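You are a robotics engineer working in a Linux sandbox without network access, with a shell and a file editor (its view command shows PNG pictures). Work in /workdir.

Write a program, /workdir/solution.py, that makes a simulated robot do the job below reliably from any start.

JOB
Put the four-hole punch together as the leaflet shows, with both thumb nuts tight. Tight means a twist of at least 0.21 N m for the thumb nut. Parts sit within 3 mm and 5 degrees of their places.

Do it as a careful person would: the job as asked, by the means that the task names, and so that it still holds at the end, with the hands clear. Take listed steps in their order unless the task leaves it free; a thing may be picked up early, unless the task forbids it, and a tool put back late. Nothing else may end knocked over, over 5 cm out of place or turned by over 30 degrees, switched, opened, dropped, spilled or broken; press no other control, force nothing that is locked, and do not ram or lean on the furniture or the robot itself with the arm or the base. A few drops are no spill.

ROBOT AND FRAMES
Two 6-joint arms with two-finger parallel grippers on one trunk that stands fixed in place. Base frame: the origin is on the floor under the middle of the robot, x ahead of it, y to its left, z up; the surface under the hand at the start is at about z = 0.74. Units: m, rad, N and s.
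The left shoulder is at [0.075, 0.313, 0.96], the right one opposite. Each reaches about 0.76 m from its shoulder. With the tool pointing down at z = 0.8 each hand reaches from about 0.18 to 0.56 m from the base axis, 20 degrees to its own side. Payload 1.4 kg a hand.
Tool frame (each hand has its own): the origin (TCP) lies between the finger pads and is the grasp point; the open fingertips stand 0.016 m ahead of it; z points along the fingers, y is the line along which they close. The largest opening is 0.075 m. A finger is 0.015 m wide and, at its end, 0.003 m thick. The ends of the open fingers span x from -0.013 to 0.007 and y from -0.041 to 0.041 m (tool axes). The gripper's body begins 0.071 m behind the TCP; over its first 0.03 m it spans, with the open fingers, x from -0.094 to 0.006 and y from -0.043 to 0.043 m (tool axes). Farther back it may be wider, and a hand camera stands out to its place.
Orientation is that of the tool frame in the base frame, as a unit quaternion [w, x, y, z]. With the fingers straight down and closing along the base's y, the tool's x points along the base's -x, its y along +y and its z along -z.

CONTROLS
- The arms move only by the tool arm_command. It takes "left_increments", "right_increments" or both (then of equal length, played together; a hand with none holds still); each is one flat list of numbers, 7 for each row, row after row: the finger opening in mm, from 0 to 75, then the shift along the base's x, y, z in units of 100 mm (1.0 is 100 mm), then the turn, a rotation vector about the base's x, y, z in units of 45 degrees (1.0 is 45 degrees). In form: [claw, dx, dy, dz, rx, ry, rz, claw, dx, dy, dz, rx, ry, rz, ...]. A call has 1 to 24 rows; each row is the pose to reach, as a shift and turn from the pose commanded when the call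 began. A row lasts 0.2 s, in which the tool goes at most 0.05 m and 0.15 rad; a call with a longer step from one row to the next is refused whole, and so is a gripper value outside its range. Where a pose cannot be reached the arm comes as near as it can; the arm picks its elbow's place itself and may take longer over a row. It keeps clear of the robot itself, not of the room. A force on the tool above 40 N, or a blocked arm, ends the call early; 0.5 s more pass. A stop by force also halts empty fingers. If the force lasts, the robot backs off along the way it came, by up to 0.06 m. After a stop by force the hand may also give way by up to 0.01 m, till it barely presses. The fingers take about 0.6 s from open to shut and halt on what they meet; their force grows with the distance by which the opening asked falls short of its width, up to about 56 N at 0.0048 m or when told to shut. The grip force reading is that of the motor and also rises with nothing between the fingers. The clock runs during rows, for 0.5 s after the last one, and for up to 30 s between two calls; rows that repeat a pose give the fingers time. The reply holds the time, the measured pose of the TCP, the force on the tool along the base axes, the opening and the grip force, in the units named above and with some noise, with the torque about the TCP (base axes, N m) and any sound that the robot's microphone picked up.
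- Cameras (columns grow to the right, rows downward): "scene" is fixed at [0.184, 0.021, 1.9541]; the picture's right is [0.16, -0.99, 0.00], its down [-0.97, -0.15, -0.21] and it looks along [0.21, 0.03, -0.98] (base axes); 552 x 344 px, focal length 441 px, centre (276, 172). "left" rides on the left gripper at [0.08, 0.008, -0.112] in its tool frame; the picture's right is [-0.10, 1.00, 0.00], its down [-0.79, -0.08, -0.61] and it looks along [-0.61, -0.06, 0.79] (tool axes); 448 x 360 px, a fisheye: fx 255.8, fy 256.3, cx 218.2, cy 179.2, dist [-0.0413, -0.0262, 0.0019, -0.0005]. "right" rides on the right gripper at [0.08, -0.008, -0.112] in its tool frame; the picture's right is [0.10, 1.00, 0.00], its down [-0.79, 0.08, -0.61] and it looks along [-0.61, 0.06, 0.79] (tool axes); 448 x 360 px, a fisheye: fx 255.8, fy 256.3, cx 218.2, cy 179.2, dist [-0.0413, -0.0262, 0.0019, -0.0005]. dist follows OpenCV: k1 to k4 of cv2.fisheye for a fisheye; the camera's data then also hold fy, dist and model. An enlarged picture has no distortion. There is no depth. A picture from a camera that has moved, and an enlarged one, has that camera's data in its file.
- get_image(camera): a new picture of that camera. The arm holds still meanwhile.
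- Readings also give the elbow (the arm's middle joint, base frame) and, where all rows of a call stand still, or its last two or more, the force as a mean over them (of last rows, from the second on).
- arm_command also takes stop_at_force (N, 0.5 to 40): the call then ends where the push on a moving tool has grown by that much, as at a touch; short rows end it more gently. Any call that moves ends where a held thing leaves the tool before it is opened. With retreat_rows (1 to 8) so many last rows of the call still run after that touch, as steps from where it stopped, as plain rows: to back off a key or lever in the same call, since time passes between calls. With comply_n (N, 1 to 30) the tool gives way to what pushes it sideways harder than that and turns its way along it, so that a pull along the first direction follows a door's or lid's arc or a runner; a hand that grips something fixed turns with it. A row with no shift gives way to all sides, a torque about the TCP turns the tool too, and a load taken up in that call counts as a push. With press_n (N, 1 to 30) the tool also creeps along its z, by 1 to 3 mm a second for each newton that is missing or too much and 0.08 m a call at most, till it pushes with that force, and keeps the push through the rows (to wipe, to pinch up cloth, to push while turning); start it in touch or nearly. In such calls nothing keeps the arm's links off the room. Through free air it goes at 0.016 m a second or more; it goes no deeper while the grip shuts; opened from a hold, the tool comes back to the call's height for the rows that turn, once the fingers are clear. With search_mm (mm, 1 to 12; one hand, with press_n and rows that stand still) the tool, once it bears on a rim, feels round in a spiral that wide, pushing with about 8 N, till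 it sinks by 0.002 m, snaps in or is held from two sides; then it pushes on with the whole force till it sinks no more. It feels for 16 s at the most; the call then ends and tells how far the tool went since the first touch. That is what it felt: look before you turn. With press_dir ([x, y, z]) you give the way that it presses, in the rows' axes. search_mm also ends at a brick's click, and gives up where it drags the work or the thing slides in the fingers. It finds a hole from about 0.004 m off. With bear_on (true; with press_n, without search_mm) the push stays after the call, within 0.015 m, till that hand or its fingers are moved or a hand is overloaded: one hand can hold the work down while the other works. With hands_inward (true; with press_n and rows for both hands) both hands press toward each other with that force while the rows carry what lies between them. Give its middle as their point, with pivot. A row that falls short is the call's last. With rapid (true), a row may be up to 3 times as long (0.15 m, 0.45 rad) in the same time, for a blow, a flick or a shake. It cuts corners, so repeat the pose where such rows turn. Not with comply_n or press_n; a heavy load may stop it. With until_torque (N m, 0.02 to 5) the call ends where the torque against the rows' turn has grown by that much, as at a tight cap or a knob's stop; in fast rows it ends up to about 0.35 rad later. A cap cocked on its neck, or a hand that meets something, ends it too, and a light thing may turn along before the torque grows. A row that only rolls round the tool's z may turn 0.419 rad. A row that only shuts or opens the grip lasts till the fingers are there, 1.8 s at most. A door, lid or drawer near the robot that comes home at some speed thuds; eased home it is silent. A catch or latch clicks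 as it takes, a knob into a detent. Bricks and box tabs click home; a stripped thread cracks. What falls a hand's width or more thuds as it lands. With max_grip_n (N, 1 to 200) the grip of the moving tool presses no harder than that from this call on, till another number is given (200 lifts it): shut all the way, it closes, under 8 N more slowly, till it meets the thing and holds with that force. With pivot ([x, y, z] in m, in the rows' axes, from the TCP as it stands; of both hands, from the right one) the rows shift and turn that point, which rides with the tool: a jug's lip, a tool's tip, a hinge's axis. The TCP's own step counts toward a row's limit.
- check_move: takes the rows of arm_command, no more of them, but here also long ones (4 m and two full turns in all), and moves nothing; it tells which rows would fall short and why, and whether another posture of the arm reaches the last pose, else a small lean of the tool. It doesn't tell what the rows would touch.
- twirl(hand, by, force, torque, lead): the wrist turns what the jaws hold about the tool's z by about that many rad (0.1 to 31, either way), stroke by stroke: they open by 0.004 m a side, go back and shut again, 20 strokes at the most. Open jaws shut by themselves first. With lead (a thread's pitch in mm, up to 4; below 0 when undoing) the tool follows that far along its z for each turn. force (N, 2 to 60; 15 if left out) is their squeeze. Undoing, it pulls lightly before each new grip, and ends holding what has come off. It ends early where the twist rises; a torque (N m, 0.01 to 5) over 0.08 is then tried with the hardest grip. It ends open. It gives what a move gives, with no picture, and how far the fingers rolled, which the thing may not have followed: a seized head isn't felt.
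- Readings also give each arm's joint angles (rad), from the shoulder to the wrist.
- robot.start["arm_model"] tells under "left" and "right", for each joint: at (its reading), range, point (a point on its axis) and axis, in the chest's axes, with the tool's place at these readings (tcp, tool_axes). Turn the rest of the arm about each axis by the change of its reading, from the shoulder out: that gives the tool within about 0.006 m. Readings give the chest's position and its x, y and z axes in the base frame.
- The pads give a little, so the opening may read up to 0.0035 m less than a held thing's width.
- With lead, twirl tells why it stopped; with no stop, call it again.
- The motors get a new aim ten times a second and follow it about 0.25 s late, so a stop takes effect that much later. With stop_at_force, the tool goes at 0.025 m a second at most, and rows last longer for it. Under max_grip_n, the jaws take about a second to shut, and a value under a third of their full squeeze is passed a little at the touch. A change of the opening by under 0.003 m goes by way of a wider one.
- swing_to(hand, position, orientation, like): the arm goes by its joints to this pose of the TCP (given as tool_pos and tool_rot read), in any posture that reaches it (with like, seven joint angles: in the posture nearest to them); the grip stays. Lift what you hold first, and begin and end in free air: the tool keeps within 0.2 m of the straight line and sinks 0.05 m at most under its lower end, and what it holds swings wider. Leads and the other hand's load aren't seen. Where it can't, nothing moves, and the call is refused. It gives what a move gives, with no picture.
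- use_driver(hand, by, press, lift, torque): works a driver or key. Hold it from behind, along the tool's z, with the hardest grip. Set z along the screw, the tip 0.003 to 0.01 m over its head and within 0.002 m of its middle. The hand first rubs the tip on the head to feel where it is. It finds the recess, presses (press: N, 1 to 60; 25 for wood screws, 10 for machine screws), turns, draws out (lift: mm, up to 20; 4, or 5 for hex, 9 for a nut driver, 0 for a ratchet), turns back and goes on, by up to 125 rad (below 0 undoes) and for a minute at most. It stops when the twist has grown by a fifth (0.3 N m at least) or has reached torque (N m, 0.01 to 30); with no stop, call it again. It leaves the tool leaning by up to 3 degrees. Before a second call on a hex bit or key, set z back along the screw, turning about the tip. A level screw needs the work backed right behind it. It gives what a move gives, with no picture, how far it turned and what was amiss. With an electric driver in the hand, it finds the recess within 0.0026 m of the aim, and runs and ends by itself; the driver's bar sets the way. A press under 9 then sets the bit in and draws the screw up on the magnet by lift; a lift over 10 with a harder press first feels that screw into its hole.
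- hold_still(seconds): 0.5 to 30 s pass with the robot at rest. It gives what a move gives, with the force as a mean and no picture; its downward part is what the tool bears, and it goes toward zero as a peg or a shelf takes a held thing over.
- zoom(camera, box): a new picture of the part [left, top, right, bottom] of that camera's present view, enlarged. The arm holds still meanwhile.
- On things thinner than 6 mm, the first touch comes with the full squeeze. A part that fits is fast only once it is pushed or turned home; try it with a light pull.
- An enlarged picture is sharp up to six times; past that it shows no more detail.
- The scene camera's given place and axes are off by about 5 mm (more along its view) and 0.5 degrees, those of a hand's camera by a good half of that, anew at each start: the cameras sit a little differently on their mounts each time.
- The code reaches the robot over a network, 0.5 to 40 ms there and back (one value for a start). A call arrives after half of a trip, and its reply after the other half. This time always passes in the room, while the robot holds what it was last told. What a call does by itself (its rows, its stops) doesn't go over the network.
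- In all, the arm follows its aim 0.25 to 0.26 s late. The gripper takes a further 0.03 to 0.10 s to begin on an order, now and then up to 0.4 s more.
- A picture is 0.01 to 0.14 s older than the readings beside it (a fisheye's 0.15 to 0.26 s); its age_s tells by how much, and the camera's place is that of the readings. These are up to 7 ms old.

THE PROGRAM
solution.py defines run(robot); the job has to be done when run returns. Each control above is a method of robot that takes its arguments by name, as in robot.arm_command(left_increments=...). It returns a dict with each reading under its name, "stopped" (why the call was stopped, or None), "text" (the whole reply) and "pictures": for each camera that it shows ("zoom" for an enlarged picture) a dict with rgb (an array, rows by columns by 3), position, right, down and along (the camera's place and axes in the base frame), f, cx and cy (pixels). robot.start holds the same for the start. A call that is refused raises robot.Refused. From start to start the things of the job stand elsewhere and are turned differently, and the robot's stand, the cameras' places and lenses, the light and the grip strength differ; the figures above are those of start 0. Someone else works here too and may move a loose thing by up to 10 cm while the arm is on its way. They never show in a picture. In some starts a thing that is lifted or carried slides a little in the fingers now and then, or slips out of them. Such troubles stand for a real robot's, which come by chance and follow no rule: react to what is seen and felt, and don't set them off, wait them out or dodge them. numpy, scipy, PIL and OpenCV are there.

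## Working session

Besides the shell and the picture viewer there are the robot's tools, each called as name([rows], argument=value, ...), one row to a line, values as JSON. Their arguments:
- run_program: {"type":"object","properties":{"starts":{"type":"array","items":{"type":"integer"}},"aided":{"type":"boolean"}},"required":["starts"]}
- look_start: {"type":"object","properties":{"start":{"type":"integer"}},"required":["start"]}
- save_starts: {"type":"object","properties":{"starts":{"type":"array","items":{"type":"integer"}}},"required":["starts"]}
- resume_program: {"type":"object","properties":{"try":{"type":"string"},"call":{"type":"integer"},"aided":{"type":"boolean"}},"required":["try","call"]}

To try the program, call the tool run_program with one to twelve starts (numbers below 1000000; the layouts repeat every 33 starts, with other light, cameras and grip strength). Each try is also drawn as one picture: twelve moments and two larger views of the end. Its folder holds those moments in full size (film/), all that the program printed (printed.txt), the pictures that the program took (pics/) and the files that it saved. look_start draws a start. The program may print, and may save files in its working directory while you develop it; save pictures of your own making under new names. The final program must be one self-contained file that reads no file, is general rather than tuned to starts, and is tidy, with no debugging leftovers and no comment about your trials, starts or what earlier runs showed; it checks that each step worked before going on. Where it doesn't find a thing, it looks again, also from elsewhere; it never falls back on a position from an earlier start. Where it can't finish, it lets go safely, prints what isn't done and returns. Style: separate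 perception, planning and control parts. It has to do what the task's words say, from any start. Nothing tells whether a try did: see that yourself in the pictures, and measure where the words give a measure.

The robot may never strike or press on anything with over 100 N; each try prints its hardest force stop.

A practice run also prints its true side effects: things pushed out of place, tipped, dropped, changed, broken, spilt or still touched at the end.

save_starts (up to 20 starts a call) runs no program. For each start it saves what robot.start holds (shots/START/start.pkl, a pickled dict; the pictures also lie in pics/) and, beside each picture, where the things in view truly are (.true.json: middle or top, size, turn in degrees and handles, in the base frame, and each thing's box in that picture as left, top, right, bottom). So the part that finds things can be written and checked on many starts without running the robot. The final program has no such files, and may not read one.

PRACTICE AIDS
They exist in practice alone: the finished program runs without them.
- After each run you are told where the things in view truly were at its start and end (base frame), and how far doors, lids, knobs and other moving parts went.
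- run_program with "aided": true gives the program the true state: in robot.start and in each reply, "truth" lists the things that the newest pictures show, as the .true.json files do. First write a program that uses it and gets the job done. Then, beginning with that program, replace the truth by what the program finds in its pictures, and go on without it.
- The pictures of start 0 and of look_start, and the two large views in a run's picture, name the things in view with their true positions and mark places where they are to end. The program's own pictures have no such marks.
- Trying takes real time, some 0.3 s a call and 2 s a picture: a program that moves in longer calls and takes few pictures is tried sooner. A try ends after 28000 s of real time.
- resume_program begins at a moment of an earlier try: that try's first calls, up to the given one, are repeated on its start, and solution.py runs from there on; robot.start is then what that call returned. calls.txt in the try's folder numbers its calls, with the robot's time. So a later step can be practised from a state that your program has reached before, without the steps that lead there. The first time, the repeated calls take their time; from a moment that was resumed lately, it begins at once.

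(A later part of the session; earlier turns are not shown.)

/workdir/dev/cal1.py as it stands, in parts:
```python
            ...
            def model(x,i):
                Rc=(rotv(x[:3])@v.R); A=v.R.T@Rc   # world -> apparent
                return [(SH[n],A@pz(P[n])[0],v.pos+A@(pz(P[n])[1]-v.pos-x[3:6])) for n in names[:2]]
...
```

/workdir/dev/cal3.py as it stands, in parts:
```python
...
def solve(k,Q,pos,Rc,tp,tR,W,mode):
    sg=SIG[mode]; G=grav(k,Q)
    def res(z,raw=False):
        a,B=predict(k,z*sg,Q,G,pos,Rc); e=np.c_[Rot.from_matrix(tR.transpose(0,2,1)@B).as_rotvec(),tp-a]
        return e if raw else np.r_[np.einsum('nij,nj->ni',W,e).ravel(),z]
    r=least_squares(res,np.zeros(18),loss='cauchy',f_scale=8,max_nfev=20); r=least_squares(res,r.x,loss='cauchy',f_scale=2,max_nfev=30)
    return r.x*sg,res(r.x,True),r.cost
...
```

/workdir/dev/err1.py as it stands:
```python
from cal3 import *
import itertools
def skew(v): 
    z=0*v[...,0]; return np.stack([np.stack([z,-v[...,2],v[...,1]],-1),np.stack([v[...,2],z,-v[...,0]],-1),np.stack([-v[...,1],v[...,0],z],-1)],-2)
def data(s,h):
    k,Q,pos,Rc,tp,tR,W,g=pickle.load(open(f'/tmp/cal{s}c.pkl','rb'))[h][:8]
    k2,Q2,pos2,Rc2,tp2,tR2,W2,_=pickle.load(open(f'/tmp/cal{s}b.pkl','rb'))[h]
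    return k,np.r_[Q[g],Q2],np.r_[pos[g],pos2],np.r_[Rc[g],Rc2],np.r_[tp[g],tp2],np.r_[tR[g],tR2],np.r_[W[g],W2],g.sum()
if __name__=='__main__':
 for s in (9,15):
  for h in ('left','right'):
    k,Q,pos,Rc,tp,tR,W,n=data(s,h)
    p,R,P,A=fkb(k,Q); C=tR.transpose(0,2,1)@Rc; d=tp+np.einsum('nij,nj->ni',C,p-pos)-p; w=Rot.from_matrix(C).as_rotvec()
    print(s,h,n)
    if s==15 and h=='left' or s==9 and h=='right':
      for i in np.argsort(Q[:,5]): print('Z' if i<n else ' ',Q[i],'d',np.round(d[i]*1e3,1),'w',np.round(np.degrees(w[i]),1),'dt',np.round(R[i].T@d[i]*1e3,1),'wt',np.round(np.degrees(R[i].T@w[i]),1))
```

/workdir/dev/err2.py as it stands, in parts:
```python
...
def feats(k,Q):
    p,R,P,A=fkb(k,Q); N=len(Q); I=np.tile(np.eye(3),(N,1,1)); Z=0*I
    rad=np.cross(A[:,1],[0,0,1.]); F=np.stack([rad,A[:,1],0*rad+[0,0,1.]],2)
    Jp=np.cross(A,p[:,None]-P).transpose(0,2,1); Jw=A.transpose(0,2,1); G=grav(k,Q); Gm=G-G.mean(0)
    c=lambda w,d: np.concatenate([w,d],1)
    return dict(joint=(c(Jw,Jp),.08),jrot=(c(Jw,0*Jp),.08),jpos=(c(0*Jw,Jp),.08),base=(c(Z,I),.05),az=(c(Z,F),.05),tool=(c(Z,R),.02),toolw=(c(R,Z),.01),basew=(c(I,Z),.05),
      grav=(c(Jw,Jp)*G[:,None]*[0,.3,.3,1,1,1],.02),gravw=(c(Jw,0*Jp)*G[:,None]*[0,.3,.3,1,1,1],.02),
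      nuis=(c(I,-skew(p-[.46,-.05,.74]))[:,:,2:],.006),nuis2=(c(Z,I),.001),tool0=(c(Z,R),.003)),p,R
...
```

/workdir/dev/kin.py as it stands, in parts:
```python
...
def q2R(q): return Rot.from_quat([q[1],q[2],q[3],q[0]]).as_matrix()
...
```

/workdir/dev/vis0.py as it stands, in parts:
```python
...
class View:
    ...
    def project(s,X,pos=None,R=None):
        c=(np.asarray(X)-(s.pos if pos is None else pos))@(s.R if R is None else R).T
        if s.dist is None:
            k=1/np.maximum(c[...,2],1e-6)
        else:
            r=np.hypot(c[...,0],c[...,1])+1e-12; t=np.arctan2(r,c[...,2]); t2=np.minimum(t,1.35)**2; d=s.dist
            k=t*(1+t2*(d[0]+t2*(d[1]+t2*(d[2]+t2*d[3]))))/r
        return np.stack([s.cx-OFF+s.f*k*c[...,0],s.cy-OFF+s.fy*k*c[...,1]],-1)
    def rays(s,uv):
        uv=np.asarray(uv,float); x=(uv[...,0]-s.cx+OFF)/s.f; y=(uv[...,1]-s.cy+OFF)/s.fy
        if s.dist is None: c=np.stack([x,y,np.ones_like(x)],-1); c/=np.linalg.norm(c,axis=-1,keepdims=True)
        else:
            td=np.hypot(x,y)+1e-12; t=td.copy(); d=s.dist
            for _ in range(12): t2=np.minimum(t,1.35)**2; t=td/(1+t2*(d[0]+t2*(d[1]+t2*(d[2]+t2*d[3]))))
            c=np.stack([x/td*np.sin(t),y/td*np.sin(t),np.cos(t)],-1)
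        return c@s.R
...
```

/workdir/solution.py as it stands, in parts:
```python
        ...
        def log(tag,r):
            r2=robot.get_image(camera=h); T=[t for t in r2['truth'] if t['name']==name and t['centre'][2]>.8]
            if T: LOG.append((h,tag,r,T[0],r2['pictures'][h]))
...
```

```bash
cd /workdir; cat > dev/err3.py <<'E'
from err1 import *
from err2 import feats
def load(s,h):
    st,L=pickle.load(open(f'runs/012_start{s}/log.pkl','rb')); L=[l for l in L if l[0]==h]; k=Kin(st['arm_model'][h])
    if not L: return None
    return k,np.array([np.array(l[2][h+'_joint angles'])[J] for l in L]),np.array([l[2][h+'_tool_pos'] for l in L]),np.array([l[3]['centre'] for l in L]),np.array([l[1]=='rand' for l in L]),L
def trial(D,names):
    k,Q,p0,c,g,L=D; F,p,R=feats(k,Q); F['tool']=(F['tool'][0],.02); y=(c-p0)[g]; X=np.concatenate([F[a][0][g,3:]*F[a][1] for a in names],2); best=None
    X2=X.reshape(-1,X.shape[2])
    for sg in (.0004,.0006,.001,.0015,.0025,.004):
        H=X2.T@X2/sg**2+np.eye(X.shape[2]); z=np.linalg.solve(H,X2.T@y.ravel()/sg**2); e=y-X@z; cost=(e**2).sum()/sg**2+z@z+np.linalg.slogdet(H)[1]+2*y.size*np.log(sg/.001)
        if best is None or cost<best[0]:
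            o=0; s=''
            for a in names: m=F[a][0].shape[2]; s+=' %s %s'%(a,np.round(z[o:o+m]*F[a][1]*1e3)); o+=m
            best=(cost,e.std(0)*1e3,s,e)
    return best
if __name__=='__main__':
  DS=[(s,h,load(s,h)) for s in(15,9,14) for h in('left','right')]; DS=[d for d in DS if d[2] is not None and d[2][4].sum()>20]; print([(d[0],d[1],d[2][4].sum()) for d in DS])
  for names in (['tool','base'],['tool','az'],['tool','joint'],['tool','joint','base'],['tool','joint','az'],['tool','joint','grav'],['tool','joint','grav','base'],['tool','joint','grav','az'],['tool','joint','grav','az','base']):
    R=[trial(d[2],names) for d in DS]; print(names,np.round([r[0] for r in R]),np.round([np.linalg.norm(r[1]) for r in R],1))
  for d in DS: print(d[0],d[1],*trial(d[2],['tool','joint','grav','base'])[1:3])
  for d in DS[:2]:
    k,Q,p0,c,g,L=d[2]
    for i in np.flatnonzero(~g): print(Q[i],(c[i]-p0[i])*1e3,np.round(np.linalg.norm(c[i,:2]-[.06,.3]),3),L[i][3]['tilt'],L[i][2]['left_wrist_force'],(k.fk(Q[i])[0]-p0[i])*1e3)
E
OMP_NUM_THREADS=1 python3 dev/err3.py; grep -n -i -E "leave|left the|slip|thud|sound" runs/012_start15/calls.txt | head
```

```text
[(15, 'left', np.int64(60)), (15, 'right', np.int64(53)), (9, 'left', np.int64(60)), (14, 'left', np.int64(60)), (14, 'right', np.int64(60))]
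['tool', 'base'] [1189.  302.  702.  401.  504.] [13.1  2.2  6.5  2.7  3.6]
['tool', 'az'] [1552.  302.  798.  395.  531.] [14.9  2.2  7.5  2.6  3.7]
['tool', 'joint'] [1392.  311.  761.  334.  500.] [13.2  2.2  6.6  2.   3.1]
['tool', 'joint', 'base'] [368. 329. 232. 260. 248.] [2.2 2.2 1.5 1.6 1.6]
['tool', 'joint', 'az'] [1373.  328.  766.  351.  505.] [13.   2.2  6.5  2.   3. ]
['tool', 'joint', 'grav'] [1341.  315.  755.  338.  501.] [12.7  2.2  6.4  2.   3. ]
['tool', 'joint', 'grav', 'base'] [366. 333. 238. 268. 250.] [2.1 2.1 1.5 1.6 1.5]
['tool', 'joint', 'grav', 'az'] [1327.  331.  760.  355.  511.] [12.6  2.1  6.3  2.   3. ]
['tool', 'joint', 'grav', 'az', 'base'] [377. 346. 252. 282. 264.] [2.1 2.1 1.4 1.6 1.5]
15 left [0.73 1.09 1.62]  tool [0. 1. 8.] joint [  1.  -7.  13. 138.  28.  -1.] grav [  0.   2. -11.  15.   3.  -0.] base [30. -7. -9.]
15 right [1.52 1.16 0.89]  tool [ 8. -0. 28.] joint [  1. -22.   5.  -1.   9.  -0.] grav [ 0.  4. -2.  5. -3.  0.] base [-0.  1. -4.]
9 left [0.69 0.95 0.85]  tool [-0.  0.  9.] joint [ -0.  -9.   1.  63. -16.  -0.] grav [ 0.  2.  1.  7.  8. -0.] base [15.  2. -5.]
14 left [0.65 0.96 1.12]  tool [-3.  3.  9.] joint [-12.  -6.  19.   9. -45.  -2.] grav [  0.   1. -10.   6.   3.   0.] base [ 3.  0. -4.]
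14 right [0.89 1.03 0.66]  tool [ 3. -2. 24.] joint [ 0. -4.  8. 38. 10. -1.] grav [  0.   1. -10.   8.  -9.   0.] base [ 6.  3. -6.]
[-0.35  0.64  1.69 -0.1   1.57  0.01] [  8.  -11.7 -32.9] 0.563 50 [-1.2, -1.6, 1.1] [0.38 0.02 1.14]
[-0.35  0.68  1.64 -0.08  1.57  0.01] [  7.7 -11.8 -33.3] 0.573 51 [-1.7, -0.1, -1.0] [-0.19  0.07 -0.07]
[-0.35  0.71  1.57 -0.05  1.57  0.01] [  8.2 -11.9 -32.8] 0.583 50 [-1.8, -1.0, -0.7] [ 0.02 -0.13  0.33]
[-0.35  0.74  1.51 -0.02  1.57  0.  ] [  8.  -12.1 -32.8] 0.593 50 [-1.6, -1.1, 0.2] [-0.08 -0.33  0.3 ]
[-0.35  0.78  1.44  0.01  1.58  0.  ] [  8.1 -11.9 -33.7] 0.603 50 [-2.3, -0.5, -0.9] [0.07 0.22 0.15]
[-0.35  0.82  1.37  0.04  1.57  0.  ] [  8.1 -12.3 -33.3] 0.614 50 [-0.9, 0.0, 0.8] [ 0.25 -0.22  0.25]
[-0.35  0.86  1.29  0.07  1.57  0.  ] [  7.3 -12.6 -33.6] 0.624 50 [-2.2, -2.0, 1.1] [-0.26 -0.16 -0.08]
[-0.35  0.91  1.22  0.11  1.57  0.  ] [  7.3 -13.1 -33.8] 0.633 50 [-1.4, -0.6, 0.7] [ 0.02 -0.3  -0.5 ]
[-0.35  0.95  1.13  0.15  1.58  0.  ] [  6.7 -12.4 -33.9] 0.643 50 [-1.9, -1.2, -0.6] [-0.23  0.14  0.31]
[-0.35  1.    1.03  0.19  1.58  0.  ] [  7.  -12.9 -34.3] 0.653 51 [-2.4, -1.0, 0.4] [-0.09  0.19 -0.83]
[-0.35  1.06  0.93  0.25  1.58  0.01] [  5.1 -12.7 -34.6] 0.662 51 [-2.4, -0.7, -0.3] [0.05 0.23 0.34]
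[-0.35  1.12  0.81  0.3   1.58  0.  ] [  3.5 -14.2 -34.3] 0.668 50 [-3.8, -1.9, -0.9] [-0.25  0.16 -0.44]
[-0.35  1.2   0.68  0.38  1.58  0.  ] [ -2.5 -16.5 -36.7] 0.668 49 [-5.8, -1.9, -0.3] [-0.5  -0.06 -0.54]
```

```bash
cd /workdir; cat > dev/fing.py <<'E'
import pickle,cv2,numpy as np,sys
sys.path.insert(0,'dev')
from vis0 import *; from kin import *
st,L=pickle.load(open('runs/011_start10/log.pkl','rb'))
def grid(im,k):
    im=cv2.resize(np.clip(255*(im/255.)**.6,0,255).astype(np.uint8),None,fx=k,fy=k,interpolation=cv2.INTER_CUBIC)
    return im
if __name__=='__main__':
    cv2.imwrite('/tmp/a.png',np.hstack([grid(L['f','left',w][1][0]['rgb'],2) for w in(50,12)])[:,:,::-1])
    # side views resampled on the finger's plane, 5 px per mm, ticks each 10 mm
    out=[]
    for j,y in((0,.0375),(1,0)):
        r,p=L['g',j]; v=View(p); R=q2R(r['left_tool_rot']); t=np.array(r['left_tool_pos'])
        X,Z=np.meshgrid(np.arange(-130,120,.25),np.arange(-170,40,.25)); uv=v.project(np.stack([X,0*X+y*1e3,Z],-1)*1e-3@R.T+t).astype(np.float32)
        im=grid(cv2.remap(v.rgb,uv[...,0],uv[...,1],cv2.INTER_CUBIC),1)
        im[::40,::4]=(255,0,255); im[::4,::40]=(255,0,255); im[680,:]=(0,255,0); im[:,520]=(0,255,0); out.append(im)
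    cv2.imwrite('/tmp/b.png',np.hstack(out)[:,:,::-1])
E
python3 dev/fing.py
```

```text
(no output)
```

View /tmp/a.png

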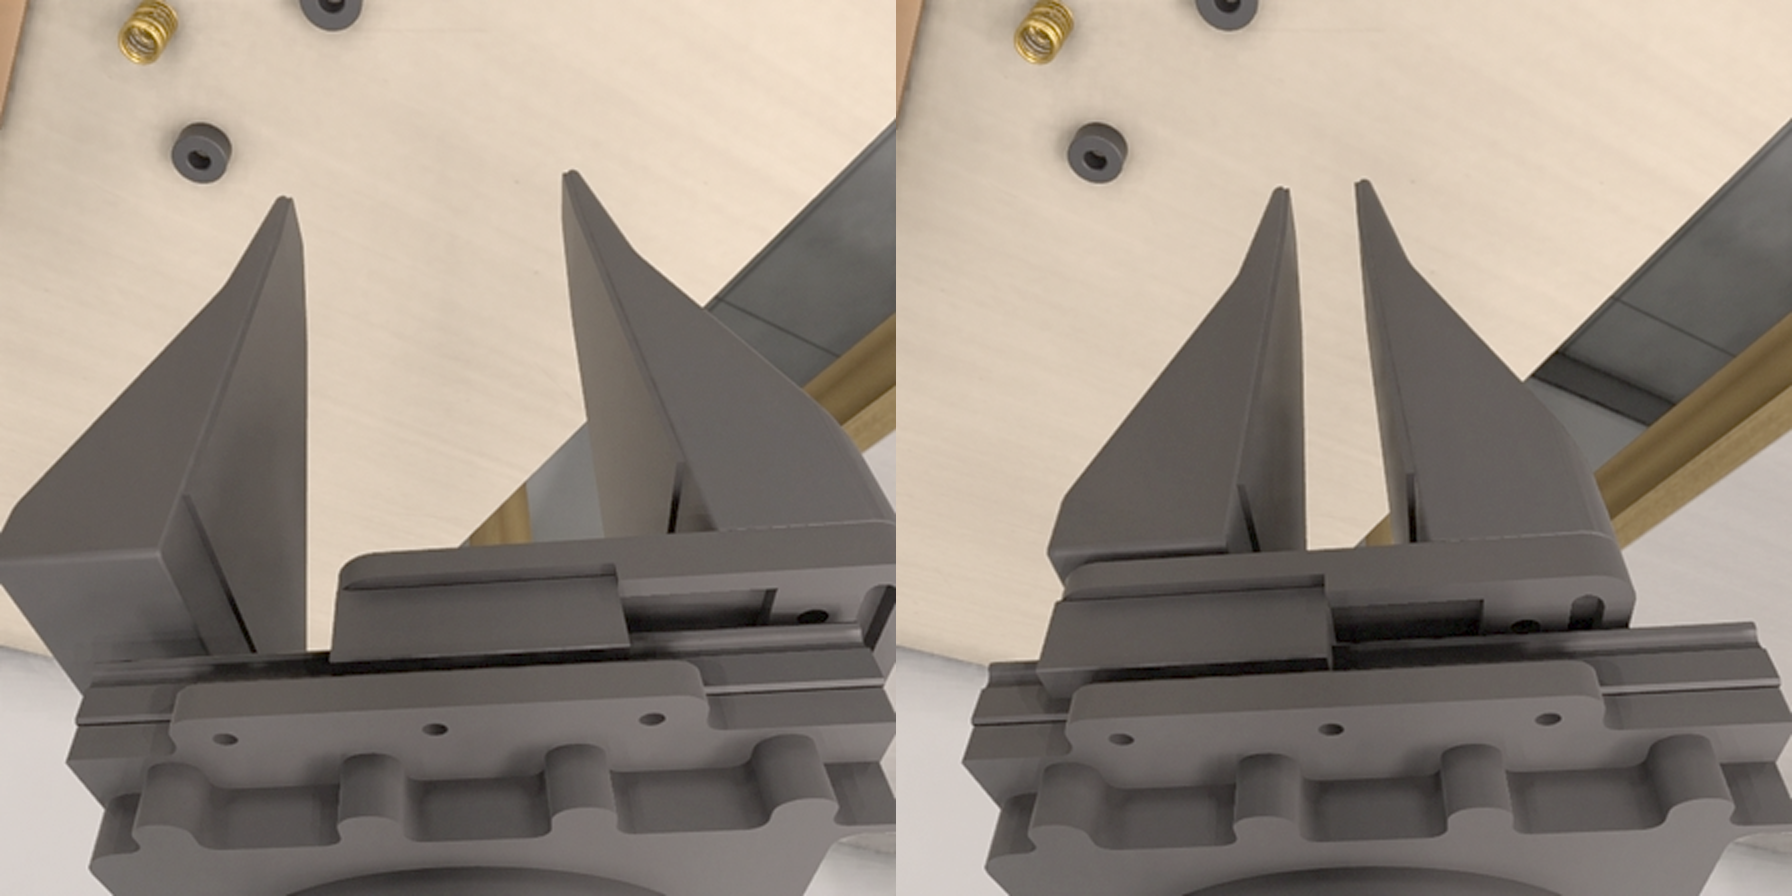

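View /tmp/b.png

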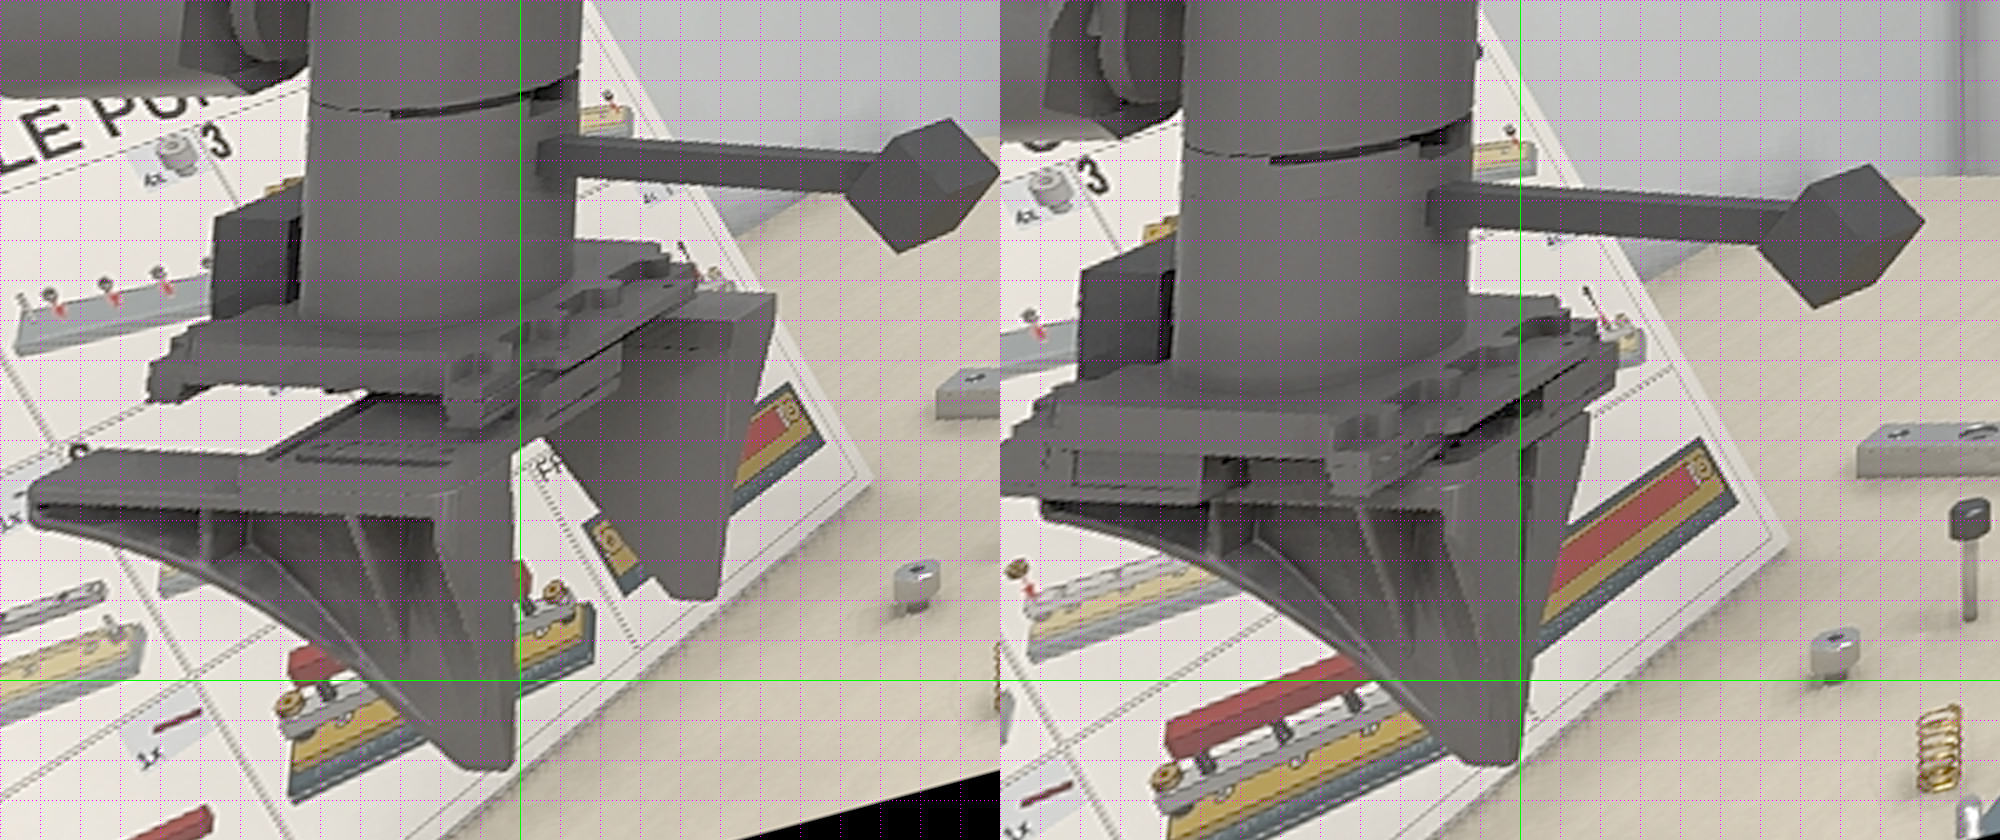

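```bash
cd /workdir; cat > /tmp/t.py <<'E'
import sys; sys.path.insert(0,'dev')
from fing import *
np.set_printoptions(precision=1,suppress=True,linewidth=200)
def tv(w,h='left'):
    r,p,_=L['f',h,w]; v=View(p[0]); R=q2R(r[h+'_tool_rot']); t=np.array(r[h+'_tool_pos']); v.pos=R.T@(v.pos-t); v.R=v.R@R; return v,r[h+'_gripper_width']
for h in('left','right'): v,w=tv(50,h); print(v.pos*1e3,np.round(v.R,3).tolist(),w,[tv(x,h)[1] for x in(75,30,12,0)])
def tri(a,b,sg):
    A=[];B=[]
    for w,uv in((50,a),(12,(b[0]-896,b[1]))):
        v,ww=tv(w); d=v.rays((np.array(uv)+.5)/2-.5); M=np.eye(3)-np.outer(d,d); A.append(M); B.append(M@(v.pos-[0,sg*ww/2,0]))
    return np.linalg.lstsq(np.vstack(A),np.concatenate(B),rcond=None)[0]*1e3
for n,a,b,sg in(('tip',(286,197),(1283,188),-1),('kink',(222,291),(1240,273),-1),('outer',(15,503),(1064,495),-1),('inner',(160,551),(1228,550),-1),('slot',(187,496),(1242,485),-1),('far',(302,243),(1295,235),-1),('tipR',(570,171),(1363,180),1),('kinkR',(636,252),(1412,264),1),('outerR',(830,415),(1560,424),1),('slotR',(680,463),(1411,474),1),('carr',(340,570),(1066,574),1)): print(n,tri(a,b,sg))
E
python3 /tmp/t.py; python3 - <<'E'
import pickle,numpy as np,sys
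sys.path.insert(0,'/workdir/dev')
from vis0 import *; from kin import *
np.set_printoptions(precision=4,suppress=True,linewidth=200)
for s in range(0,20,3):
    r=pickle.load(open(f'/workdir/shots/{s}/start.pkl','rb'))
    for h in('left','right'):
        p=r['pictures'][h]; v=View(p); m=r['arm_model'][h]; R=np.array(m['tool_axes']).T; t=np.array(m['tcp'])+r['chest position']
        print(s,h,R.T@(v.pos-t),(v.R@R)[2],p['f'],p['cx'],p['cy'],v.rgb.shape, r['chest position'],m['point'][0])
E
```

```text
[  80.1    6.7 -112.2] [[-0.096, 0.995, 0.001], [-0.787, -0.075, -0.613], [-0.61, -0.06, 0.79]] 0.0499 [0.075, 0.03, 0.012, 0.0]
[  80.5   -8.2 -111.3] [[0.098, 0.995, -0.001], [-0.786, 0.077, -0.614], [-0.611, 0.061, 0.79]] 0.0499 [0.0752, 0.0301, 0.0119, 0.0002]
tip [ 5.5 -0.5 17.9]
kink [  9.3  -5.4 -14.3]
outer [  5.5 -24.7 -50.4]
inner [  7.1  -3.7 -60.2]
slot [  6.2  -3.  -51.4]
far [-5.1  0.5 18. ]
tipR [ 5.4  2.3 18.7]
kinkR [ 4.7  8.9 -7.6]
outerR [  8.1  22.5 -46.9]
slotR [  5.7   4.7 -50.8]
carr [  4.5 -34.1 -61.1]
0 left [ 0.0806  0.0069 -0.1122] [-0.6097 -0.0577  0.7906] 255.8 218.2 179.2 (360, 448, 3) [0.0001, -0.0001, 0.96] [0.06, 0.3, -0.0409]
0 right [ 0.0804 -0.0073 -0.1114] [-0.6097  0.0617  0.7902] 255.8 218.2 179.2 (360, 448, 3) [0.0001, -0.0001, 0.96] [0.06, -0.3, -0.0409]
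3 left [ 0.0812  0.0075 -0.1123] [-0.6109 -0.0604  0.7895] 255.8 218.2 179.2 (360, 448, 3) [0.0001, -0.0001, 0.96] [0.06, 0.3, -0.0409]
3 right [ 0.08   -0.0074 -0.1113] [-0.6108  0.0593  0.7896] 255.8 218.2 179.2 (360, 448, 3) [0.0001, -0.0001, 0.96] [0.06, -0.3, -0.0409]
6 left [ 0.0806  0.0075 -0.112 ] [-0.6089 -0.0595  0.7909] 255.8 218.2 179.2 (360, 448, 3) [-0.0002, 0.0002, 0.9601] [0.06, 0.3, -0.0409]
6 right [ 0.0797 -0.0079 -0.1113] [-0.609   0.0599  0.791 ] 255.8 218.2 179.2 (360, 448, 3) [-0.0002, 0.0002, 0.9601] [0.06, -0.3, -0.0409]
9 left [ 0.0807  0.0086 -0.1121] [-0.609  -0.0593  0.7909] 255.8 218.2 179.2 (360, 448, 3) [-0.0, 0.0001, 0.9599] [0.06, 0.3, -0.0409]
9 right [ 0.0798 -0.0081 -0.1114] [-0.6092  0.06    0.7908] 255.8 218.2 179.2 (360, 448, 3) [-0.0, 0.0001, 0.9599] [0.06, -0.3, -0.0409]
12 left [ 0.0799  0.0066 -0.112 ] [-0.608  -0.059   0.7917] 255.8 218.2 179.2 (360, 448, 3) [0.0001, 0.0002, 0.9601] [0.06, 0.3, -0.0409]
12 right [ 0.0803 -0.0079 -0.1112] [-0.6079  0.0603  0.7917] 255.8 218.2 179.2 (360, 448, 3) [0.0001, 0.0002, 0.9601] [0.06, -0.3, -0.0409]
15 left [ 0.0789  0.0075 -0.112 ] [-0.6084 -0.0596  0.7914] 255.8 218.2 179.2 (360, 448, 3) [-0.0002, 0.0001, 0.96] [0.06, 0.3, -0.0409]
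15 right [ 0.0803 -0.0081 -0.1115] [-0.6086  0.0595  0.7913] 255.8 218.2 179.2 (360, 448, 3) [-0.0002, 0.0001, 0.96] [0.06, -0.3, -0.0409]
18 left [ 0.0798  0.0088 -0.1118] [-0.609  -0.0614  0.7907] 255.8 218.2 179.2 (360, 448, 3) [0.0002, 0.0, 0.9602] [0.06, 0.3, -0.0409]
18 right [ 0.0801 -0.0082 -0.1112] [-0.609   0.0581  0.791 ] 255.8 218.2 179.2 (360, 448, 3) [0.0002, 0.0, 0.9602] [0.06, -0.3, -0.0409]
```

```bash
mkdir -p /workdir/src; cd /workdir; cat > src/a_geometry.py <<'E'
"""Assemble the four-hole punch as its leaflet shows.

The program has five parts: geometry (poses, the arms' kinematics and the shapes
of all things), perception, planning, control, and the job itself.  Poses are
4 x 4 matrices in the base frame; lengths are in metres.
"""
import itertools
from dataclasses import dataclass, field
from functools import cached_property

import cv2
import numpy as np
from scipy.spatial.transform import Rotation

# =============================================================================
# Geometry
# =============================================================================

MM = 1e-3
TABLE = 0.74
UP = np.array([0.0, 0.0, 1.0])
FINGERS_DOWN = np.diag([-1.0, 1.0, -1.0])


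def turn(vector):
    """Rotation matrices of rotation vectors."""
    vector = np.asarray(vector, float)
    matrices = Rotation.from_rotvec(vector.reshape(-1, 3)).as_matrix()
    return matrices.reshape(vector.shape[:-1] + (3, 3))


def turn_vector(matrix):
    """Rotation vectors of rotation matrices."""
    vectors = Rotation.from_matrix(matrix[..., :3, :3].reshape(-1, 3, 3)).as_rotvec()
    return vectors.reshape(matrix.shape[:-2] + (3,))


def about(axis, angle):
    """Rotation matrices about the x (0), y (1) or z (2) axis."""
    angle = np.asarray(angle, float)
    i, j = (axis + 1) % 3, (axis + 2) % 3
    matrix = np.zeros(angle.shape + (3, 3))
    matrix[..., axis, axis] = 1
    matrix[..., i, i] = matrix[..., j, j] = np.cos(angle)
    matrix[..., j, i] = np.sin(angle)
    matrix[..., i, j] = -np.sin(angle)
    return matrix


def pose(rotation=np.eye(3), position=(0, 0, 0)):
    rotation, position = np.asarray(rotation), np.asarray(position)
    matrix = np.zeros(np.broadcast_shapes(rotation.shape[:-2], position.shape[:-1]) + (4, 4))
    matrix[..., :3, :3], matrix[..., :3, 3], matrix[..., 3, 3] = rotation, position, 1
    return matrix


def shift(vector):
    return pose(position=vector)


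def rotate(rotation, vector):
    return (rotation[..., :3, :3] @ np.asarray(vector, float)[..., None])[..., 0]


def inverse(matrix):
    back = np.swapaxes(matrix[..., :3, :3], -1, -2)
    return pose(back, -rotate(back, matrix[..., :3, 3]))


def carry(matrix, points):
    """Points given in the frame of a pose, in the frame that the pose is given in."""
    return np.asarray(points) @ matrix[:3, :3].T + matrix[:3, 3]


def twisted(matrix, twist):
    """The pose turned about its own origin by twist[:3] and shifted by twist[3:]."""
    return pose(turn(twist[..., :3]) @ matrix[..., :3, :3], matrix[..., :3, 3] + twist[..., 3:])


def twist_between(start, end):
    rotation = end[..., :3, :3] @ np.swapaxes(start[..., :3, :3], -1, -2)
    return np.concatenate([turn_vector(rotation), end[..., :3, 3] - start[..., :3, 3]], -1)


def raised(matrix, height):
    return shift(np.multiply.outer(height, UP)) @ matrix


def on_table(x, y, yaw):
    return pose(about(2, yaw), np.stack(np.broadcast_arrays(x, y, TABLE), -1))


def yaw_of(matrix):
    return np.arctan2(matrix[..., 1, 0], matrix[..., 0, 0])


def tool_rotation(yaw, pitch):
    """Fingers down and closing level; with a pitch their tips point toward the yaw."""
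    return about(2, yaw) @ about(1, -np.asarray(pitch, float)) @ FINGERS_DOWN


def unit(vector):
    return vector / (np.linalg.norm(vector, axis=-1, keepdims=True) + 1e-12)


def rotation_onto(start, end):
    """The least rotation that takes one unit vector to another."""
    axis = np.cross(start, end)
    sine = np.linalg.norm(axis, axis=-1, keepdims=True)
    axis = np.where(sine > 1e-9, unit(axis), [1.0, 0.0, 0.0])
    return turn(axis * np.arctan2(sine, np.sum(start * end, -1, keepdims=True)))


def angle_between(a, b):
    return np.arccos(np.clip(np.sum(unit(a) * unit(b), -1), -1, 1))


def wrap(angle):
    return (angle + np.pi) % (2 * np.pi) - np.pi


def grid(*axes):
    """All combinations of the values, one in each row."""
    return np.stack(np.meshgrid(*axes, indexing="ij"), -1).reshape(-1, len(axes))


class Kinematics:
    """Closed-form kinematics of one arm.

    A posture is (azimuth, shoulder, elbow, wrist pitch, wrist swing, roll), the
    same for both arms, with the elbow at zero when it is straight.
    """

    JOINTS = [0, 1, 3, 4, 5, 6]

    def __init__(self, model, chest):
        at, limits, points, axes = (np.array(model[key], float)[self.JOINTS]
                                    for key in ("at", "range", "point", "axis"))
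        tool_axes = np.array(model["tool_axes"], float).T
        outward = unit(np.cross(axes[1], UP))
        links = np.diff(points, axis=0) @ np.array([outward, UP]).T
        self.shoulder = np.r_[points[0, :2], points[1, 2]] + chest
        self.offset = links[0, 0]
        self.upper, self.fore = np.linalg.norm(links[1:3], axis=1)
        self.bend = at[1] + at[2] - np.arctan2(*links[2])
        pitch = at[1:4].sum()
        self.drop = links[3] @ [np.sin(pitch), np.cos(pitch)]
        wrist = points[3] + self.drop * (np.sin(pitch) * outward + np.cos(pitch) * UP)
        self.tool = tool_axes.T @ (np.array(model["tcp"]) - wrist)
        self.signs = np.sign([axes[0, 2], 1, 1, 1, axes[4] @ outward, -axes[5] @ tool_axes[:, 2]])
        self.zeros = np.array([0, 0, self.bend, 0, np.pi / 2, 0])
        self.low, self.high = np.sort((limits.T - self.zeros) * self.signs, axis=0)

    def readings(self, posture):
        """The seven joint angles as the robot counts them."""
        return np.insert(posture * self.signs + self.zeros, 2, 0.0)

    def forward(self, posture):
        azimuth, lean, elbow, wrist, swing, roll = np.moveaxis(posture, -1, 0)
        pitch = lean + elbow + self.bend + wrist
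        links = ((self.upper, lean), (self.fore, lean + elbow), (self.drop, pitch))
        out = self.offset + sum(length * np.sin(angle) for length, angle in links)
        up = sum(length * np.cos(angle) for length, angle in links)
        rotation = (about(2, azimuth) @ about(1, pitch - np.pi) @ about(0, swing)
                    @ about(2, roll) @ FINGERS_DOWN)
        centre = self.shoulder + np.stack([out * np.cos(azimuth), out * np.sin(azimuth), up], -1)
        return pose(rotation, centre + rotation @ self.tool)

    def backward(self, tool):
        """The posture for a tool pose; beyond reach its elbow is straight."""
        x, y, z = np.moveaxis(tool[..., :3, 3] - tool[..., :3, :3] @ self.tool - self.shoulder, -1, 0)
        azimuth = np.arctan2(y, x)
        hand = about(2, -azimuth) @ tool[..., :3, :3] @ FINGERS_DOWN
        pitch = np.pi + np.arctan2(hand[..., 0, 2], hand[..., 2, 2])
        swing = np.arcsin(np.clip(-hand[..., 1, 2], -1, 1))
        roll = np.arctan2(hand[..., 1, 0], hand[..., 1, 1])
        out = np.hypot(x, y) - self.offset - self.drop * np.sin(pitch)
        up = z - self.drop * np.cos(pitch)
        cosine = (out ** 2 + up ** 2 - self.upper ** 2 - self.fore ** 2) / (2 * self.upper * self.fore)
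        elbow = np.arccos(np.clip(cosine, -1, 1))
        lean = np.arctan2(out, up) - np.arctan2(self.fore * np.sin(elbow),
                                                self.upper + self.fore * np.cos(elbow))
        return np.stack([azimuth, lean, elbow, pitch - lean - elbow - self.bend, swing, roll], -1)
E
cat > /tmp/t.py <<'E'
import sys,pickle; sys.path[:0]=['src','dev']
from a_geometry import *
from kin import q2R
np.set_printoptions(precision=4,suppress=True,linewidth=200)
st,L=pickle.load(open('runs/012_start14/log.pkl','rb'))
for h in('left','right'):
    k=Kinematics(st['arm_model'][h],np.array(st['chest position'])); print(vars(k))
    T=np.array([pose(q2R(l[2][h+'_tool_rot']),l[2][h+'_tool_pos']) for l in L if l[0]==h]); Q=np.array([l[2][h+'_joint angles'] for l in L if l[0]==h])
    c=k.backward(T); print(abs(k.forward(c)-T).max()); e=np.array([k.readings(x) for x in c])-Q; print(e.mean(0),e.std(0))
E
python3 /tmp/t.py
```

```text
{'shoulder': array([0.06  , 0.3   , 0.9601]), 'offset': np.float64(0.019961162716841518), 'upper': np.float64(0.26402859406881624), 'fore': np.float64(0.25221805982239776), 'bend': np.float64(0.23994079407609714), 'drop': np.float64(0.07398030297966637), 'tool': array([0.044 , 0.    , 0.1663]), 'signs': array([-1.,  1.,  1.,  1.,  1.,  1.]), 'zeros': array([0.    , 0.    , 0.2399, 0.    , 1.5708, 0.    ]), 'low': array([-3.0194, -1.5359, -0.205 , -1.5359, -1.5359, -2.0595]), 'high': array([2.5831, 2.0595, 2.8144, 1.5359, 1.5359, 2.0595])}
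5.551115123125783e-16
[-0.0001  0.0003  0.      0.0002 -0.0006  0.0001  0.0001] [0.0007 0.001  0.     0.0017 0.0015 0.001  0.001 ]
{'shoulder': array([ 0.06  , -0.3   ,  0.9601]), 'offset': np.float64(0.019971936963969355), 'upper': np.float64(0.26401594622570007), 'fore': np.float64(0.2521948849534919), 'bend': np.float64(0.24023523787473766), 'drop': np.float64(0.07394968789586133), 'tool': array([0.0439, 0.    , 0.1664]), 'signs': array([ 1.,  1.,  1.,  1., -1., -1.]), 'zeros': array([0.    , 0.    , 0.2402, 0.    , 1.5708, 0.    ]), 'low': array([-2.5831, -1.5359, -0.2053, -1.5359, -1.5359, -2.0595]), 'high': array([3.0194, 2.0595, 2.8141, 1.5359, 1.5359, 2.0595])}
5.551115123125783e-16
[ 0.      0.0004  0.      0.0001 -0.0001  0.0001 -0.0002] [0.0007 0.001  0.     0.0019 0.0016 0.001  0.0009]
```

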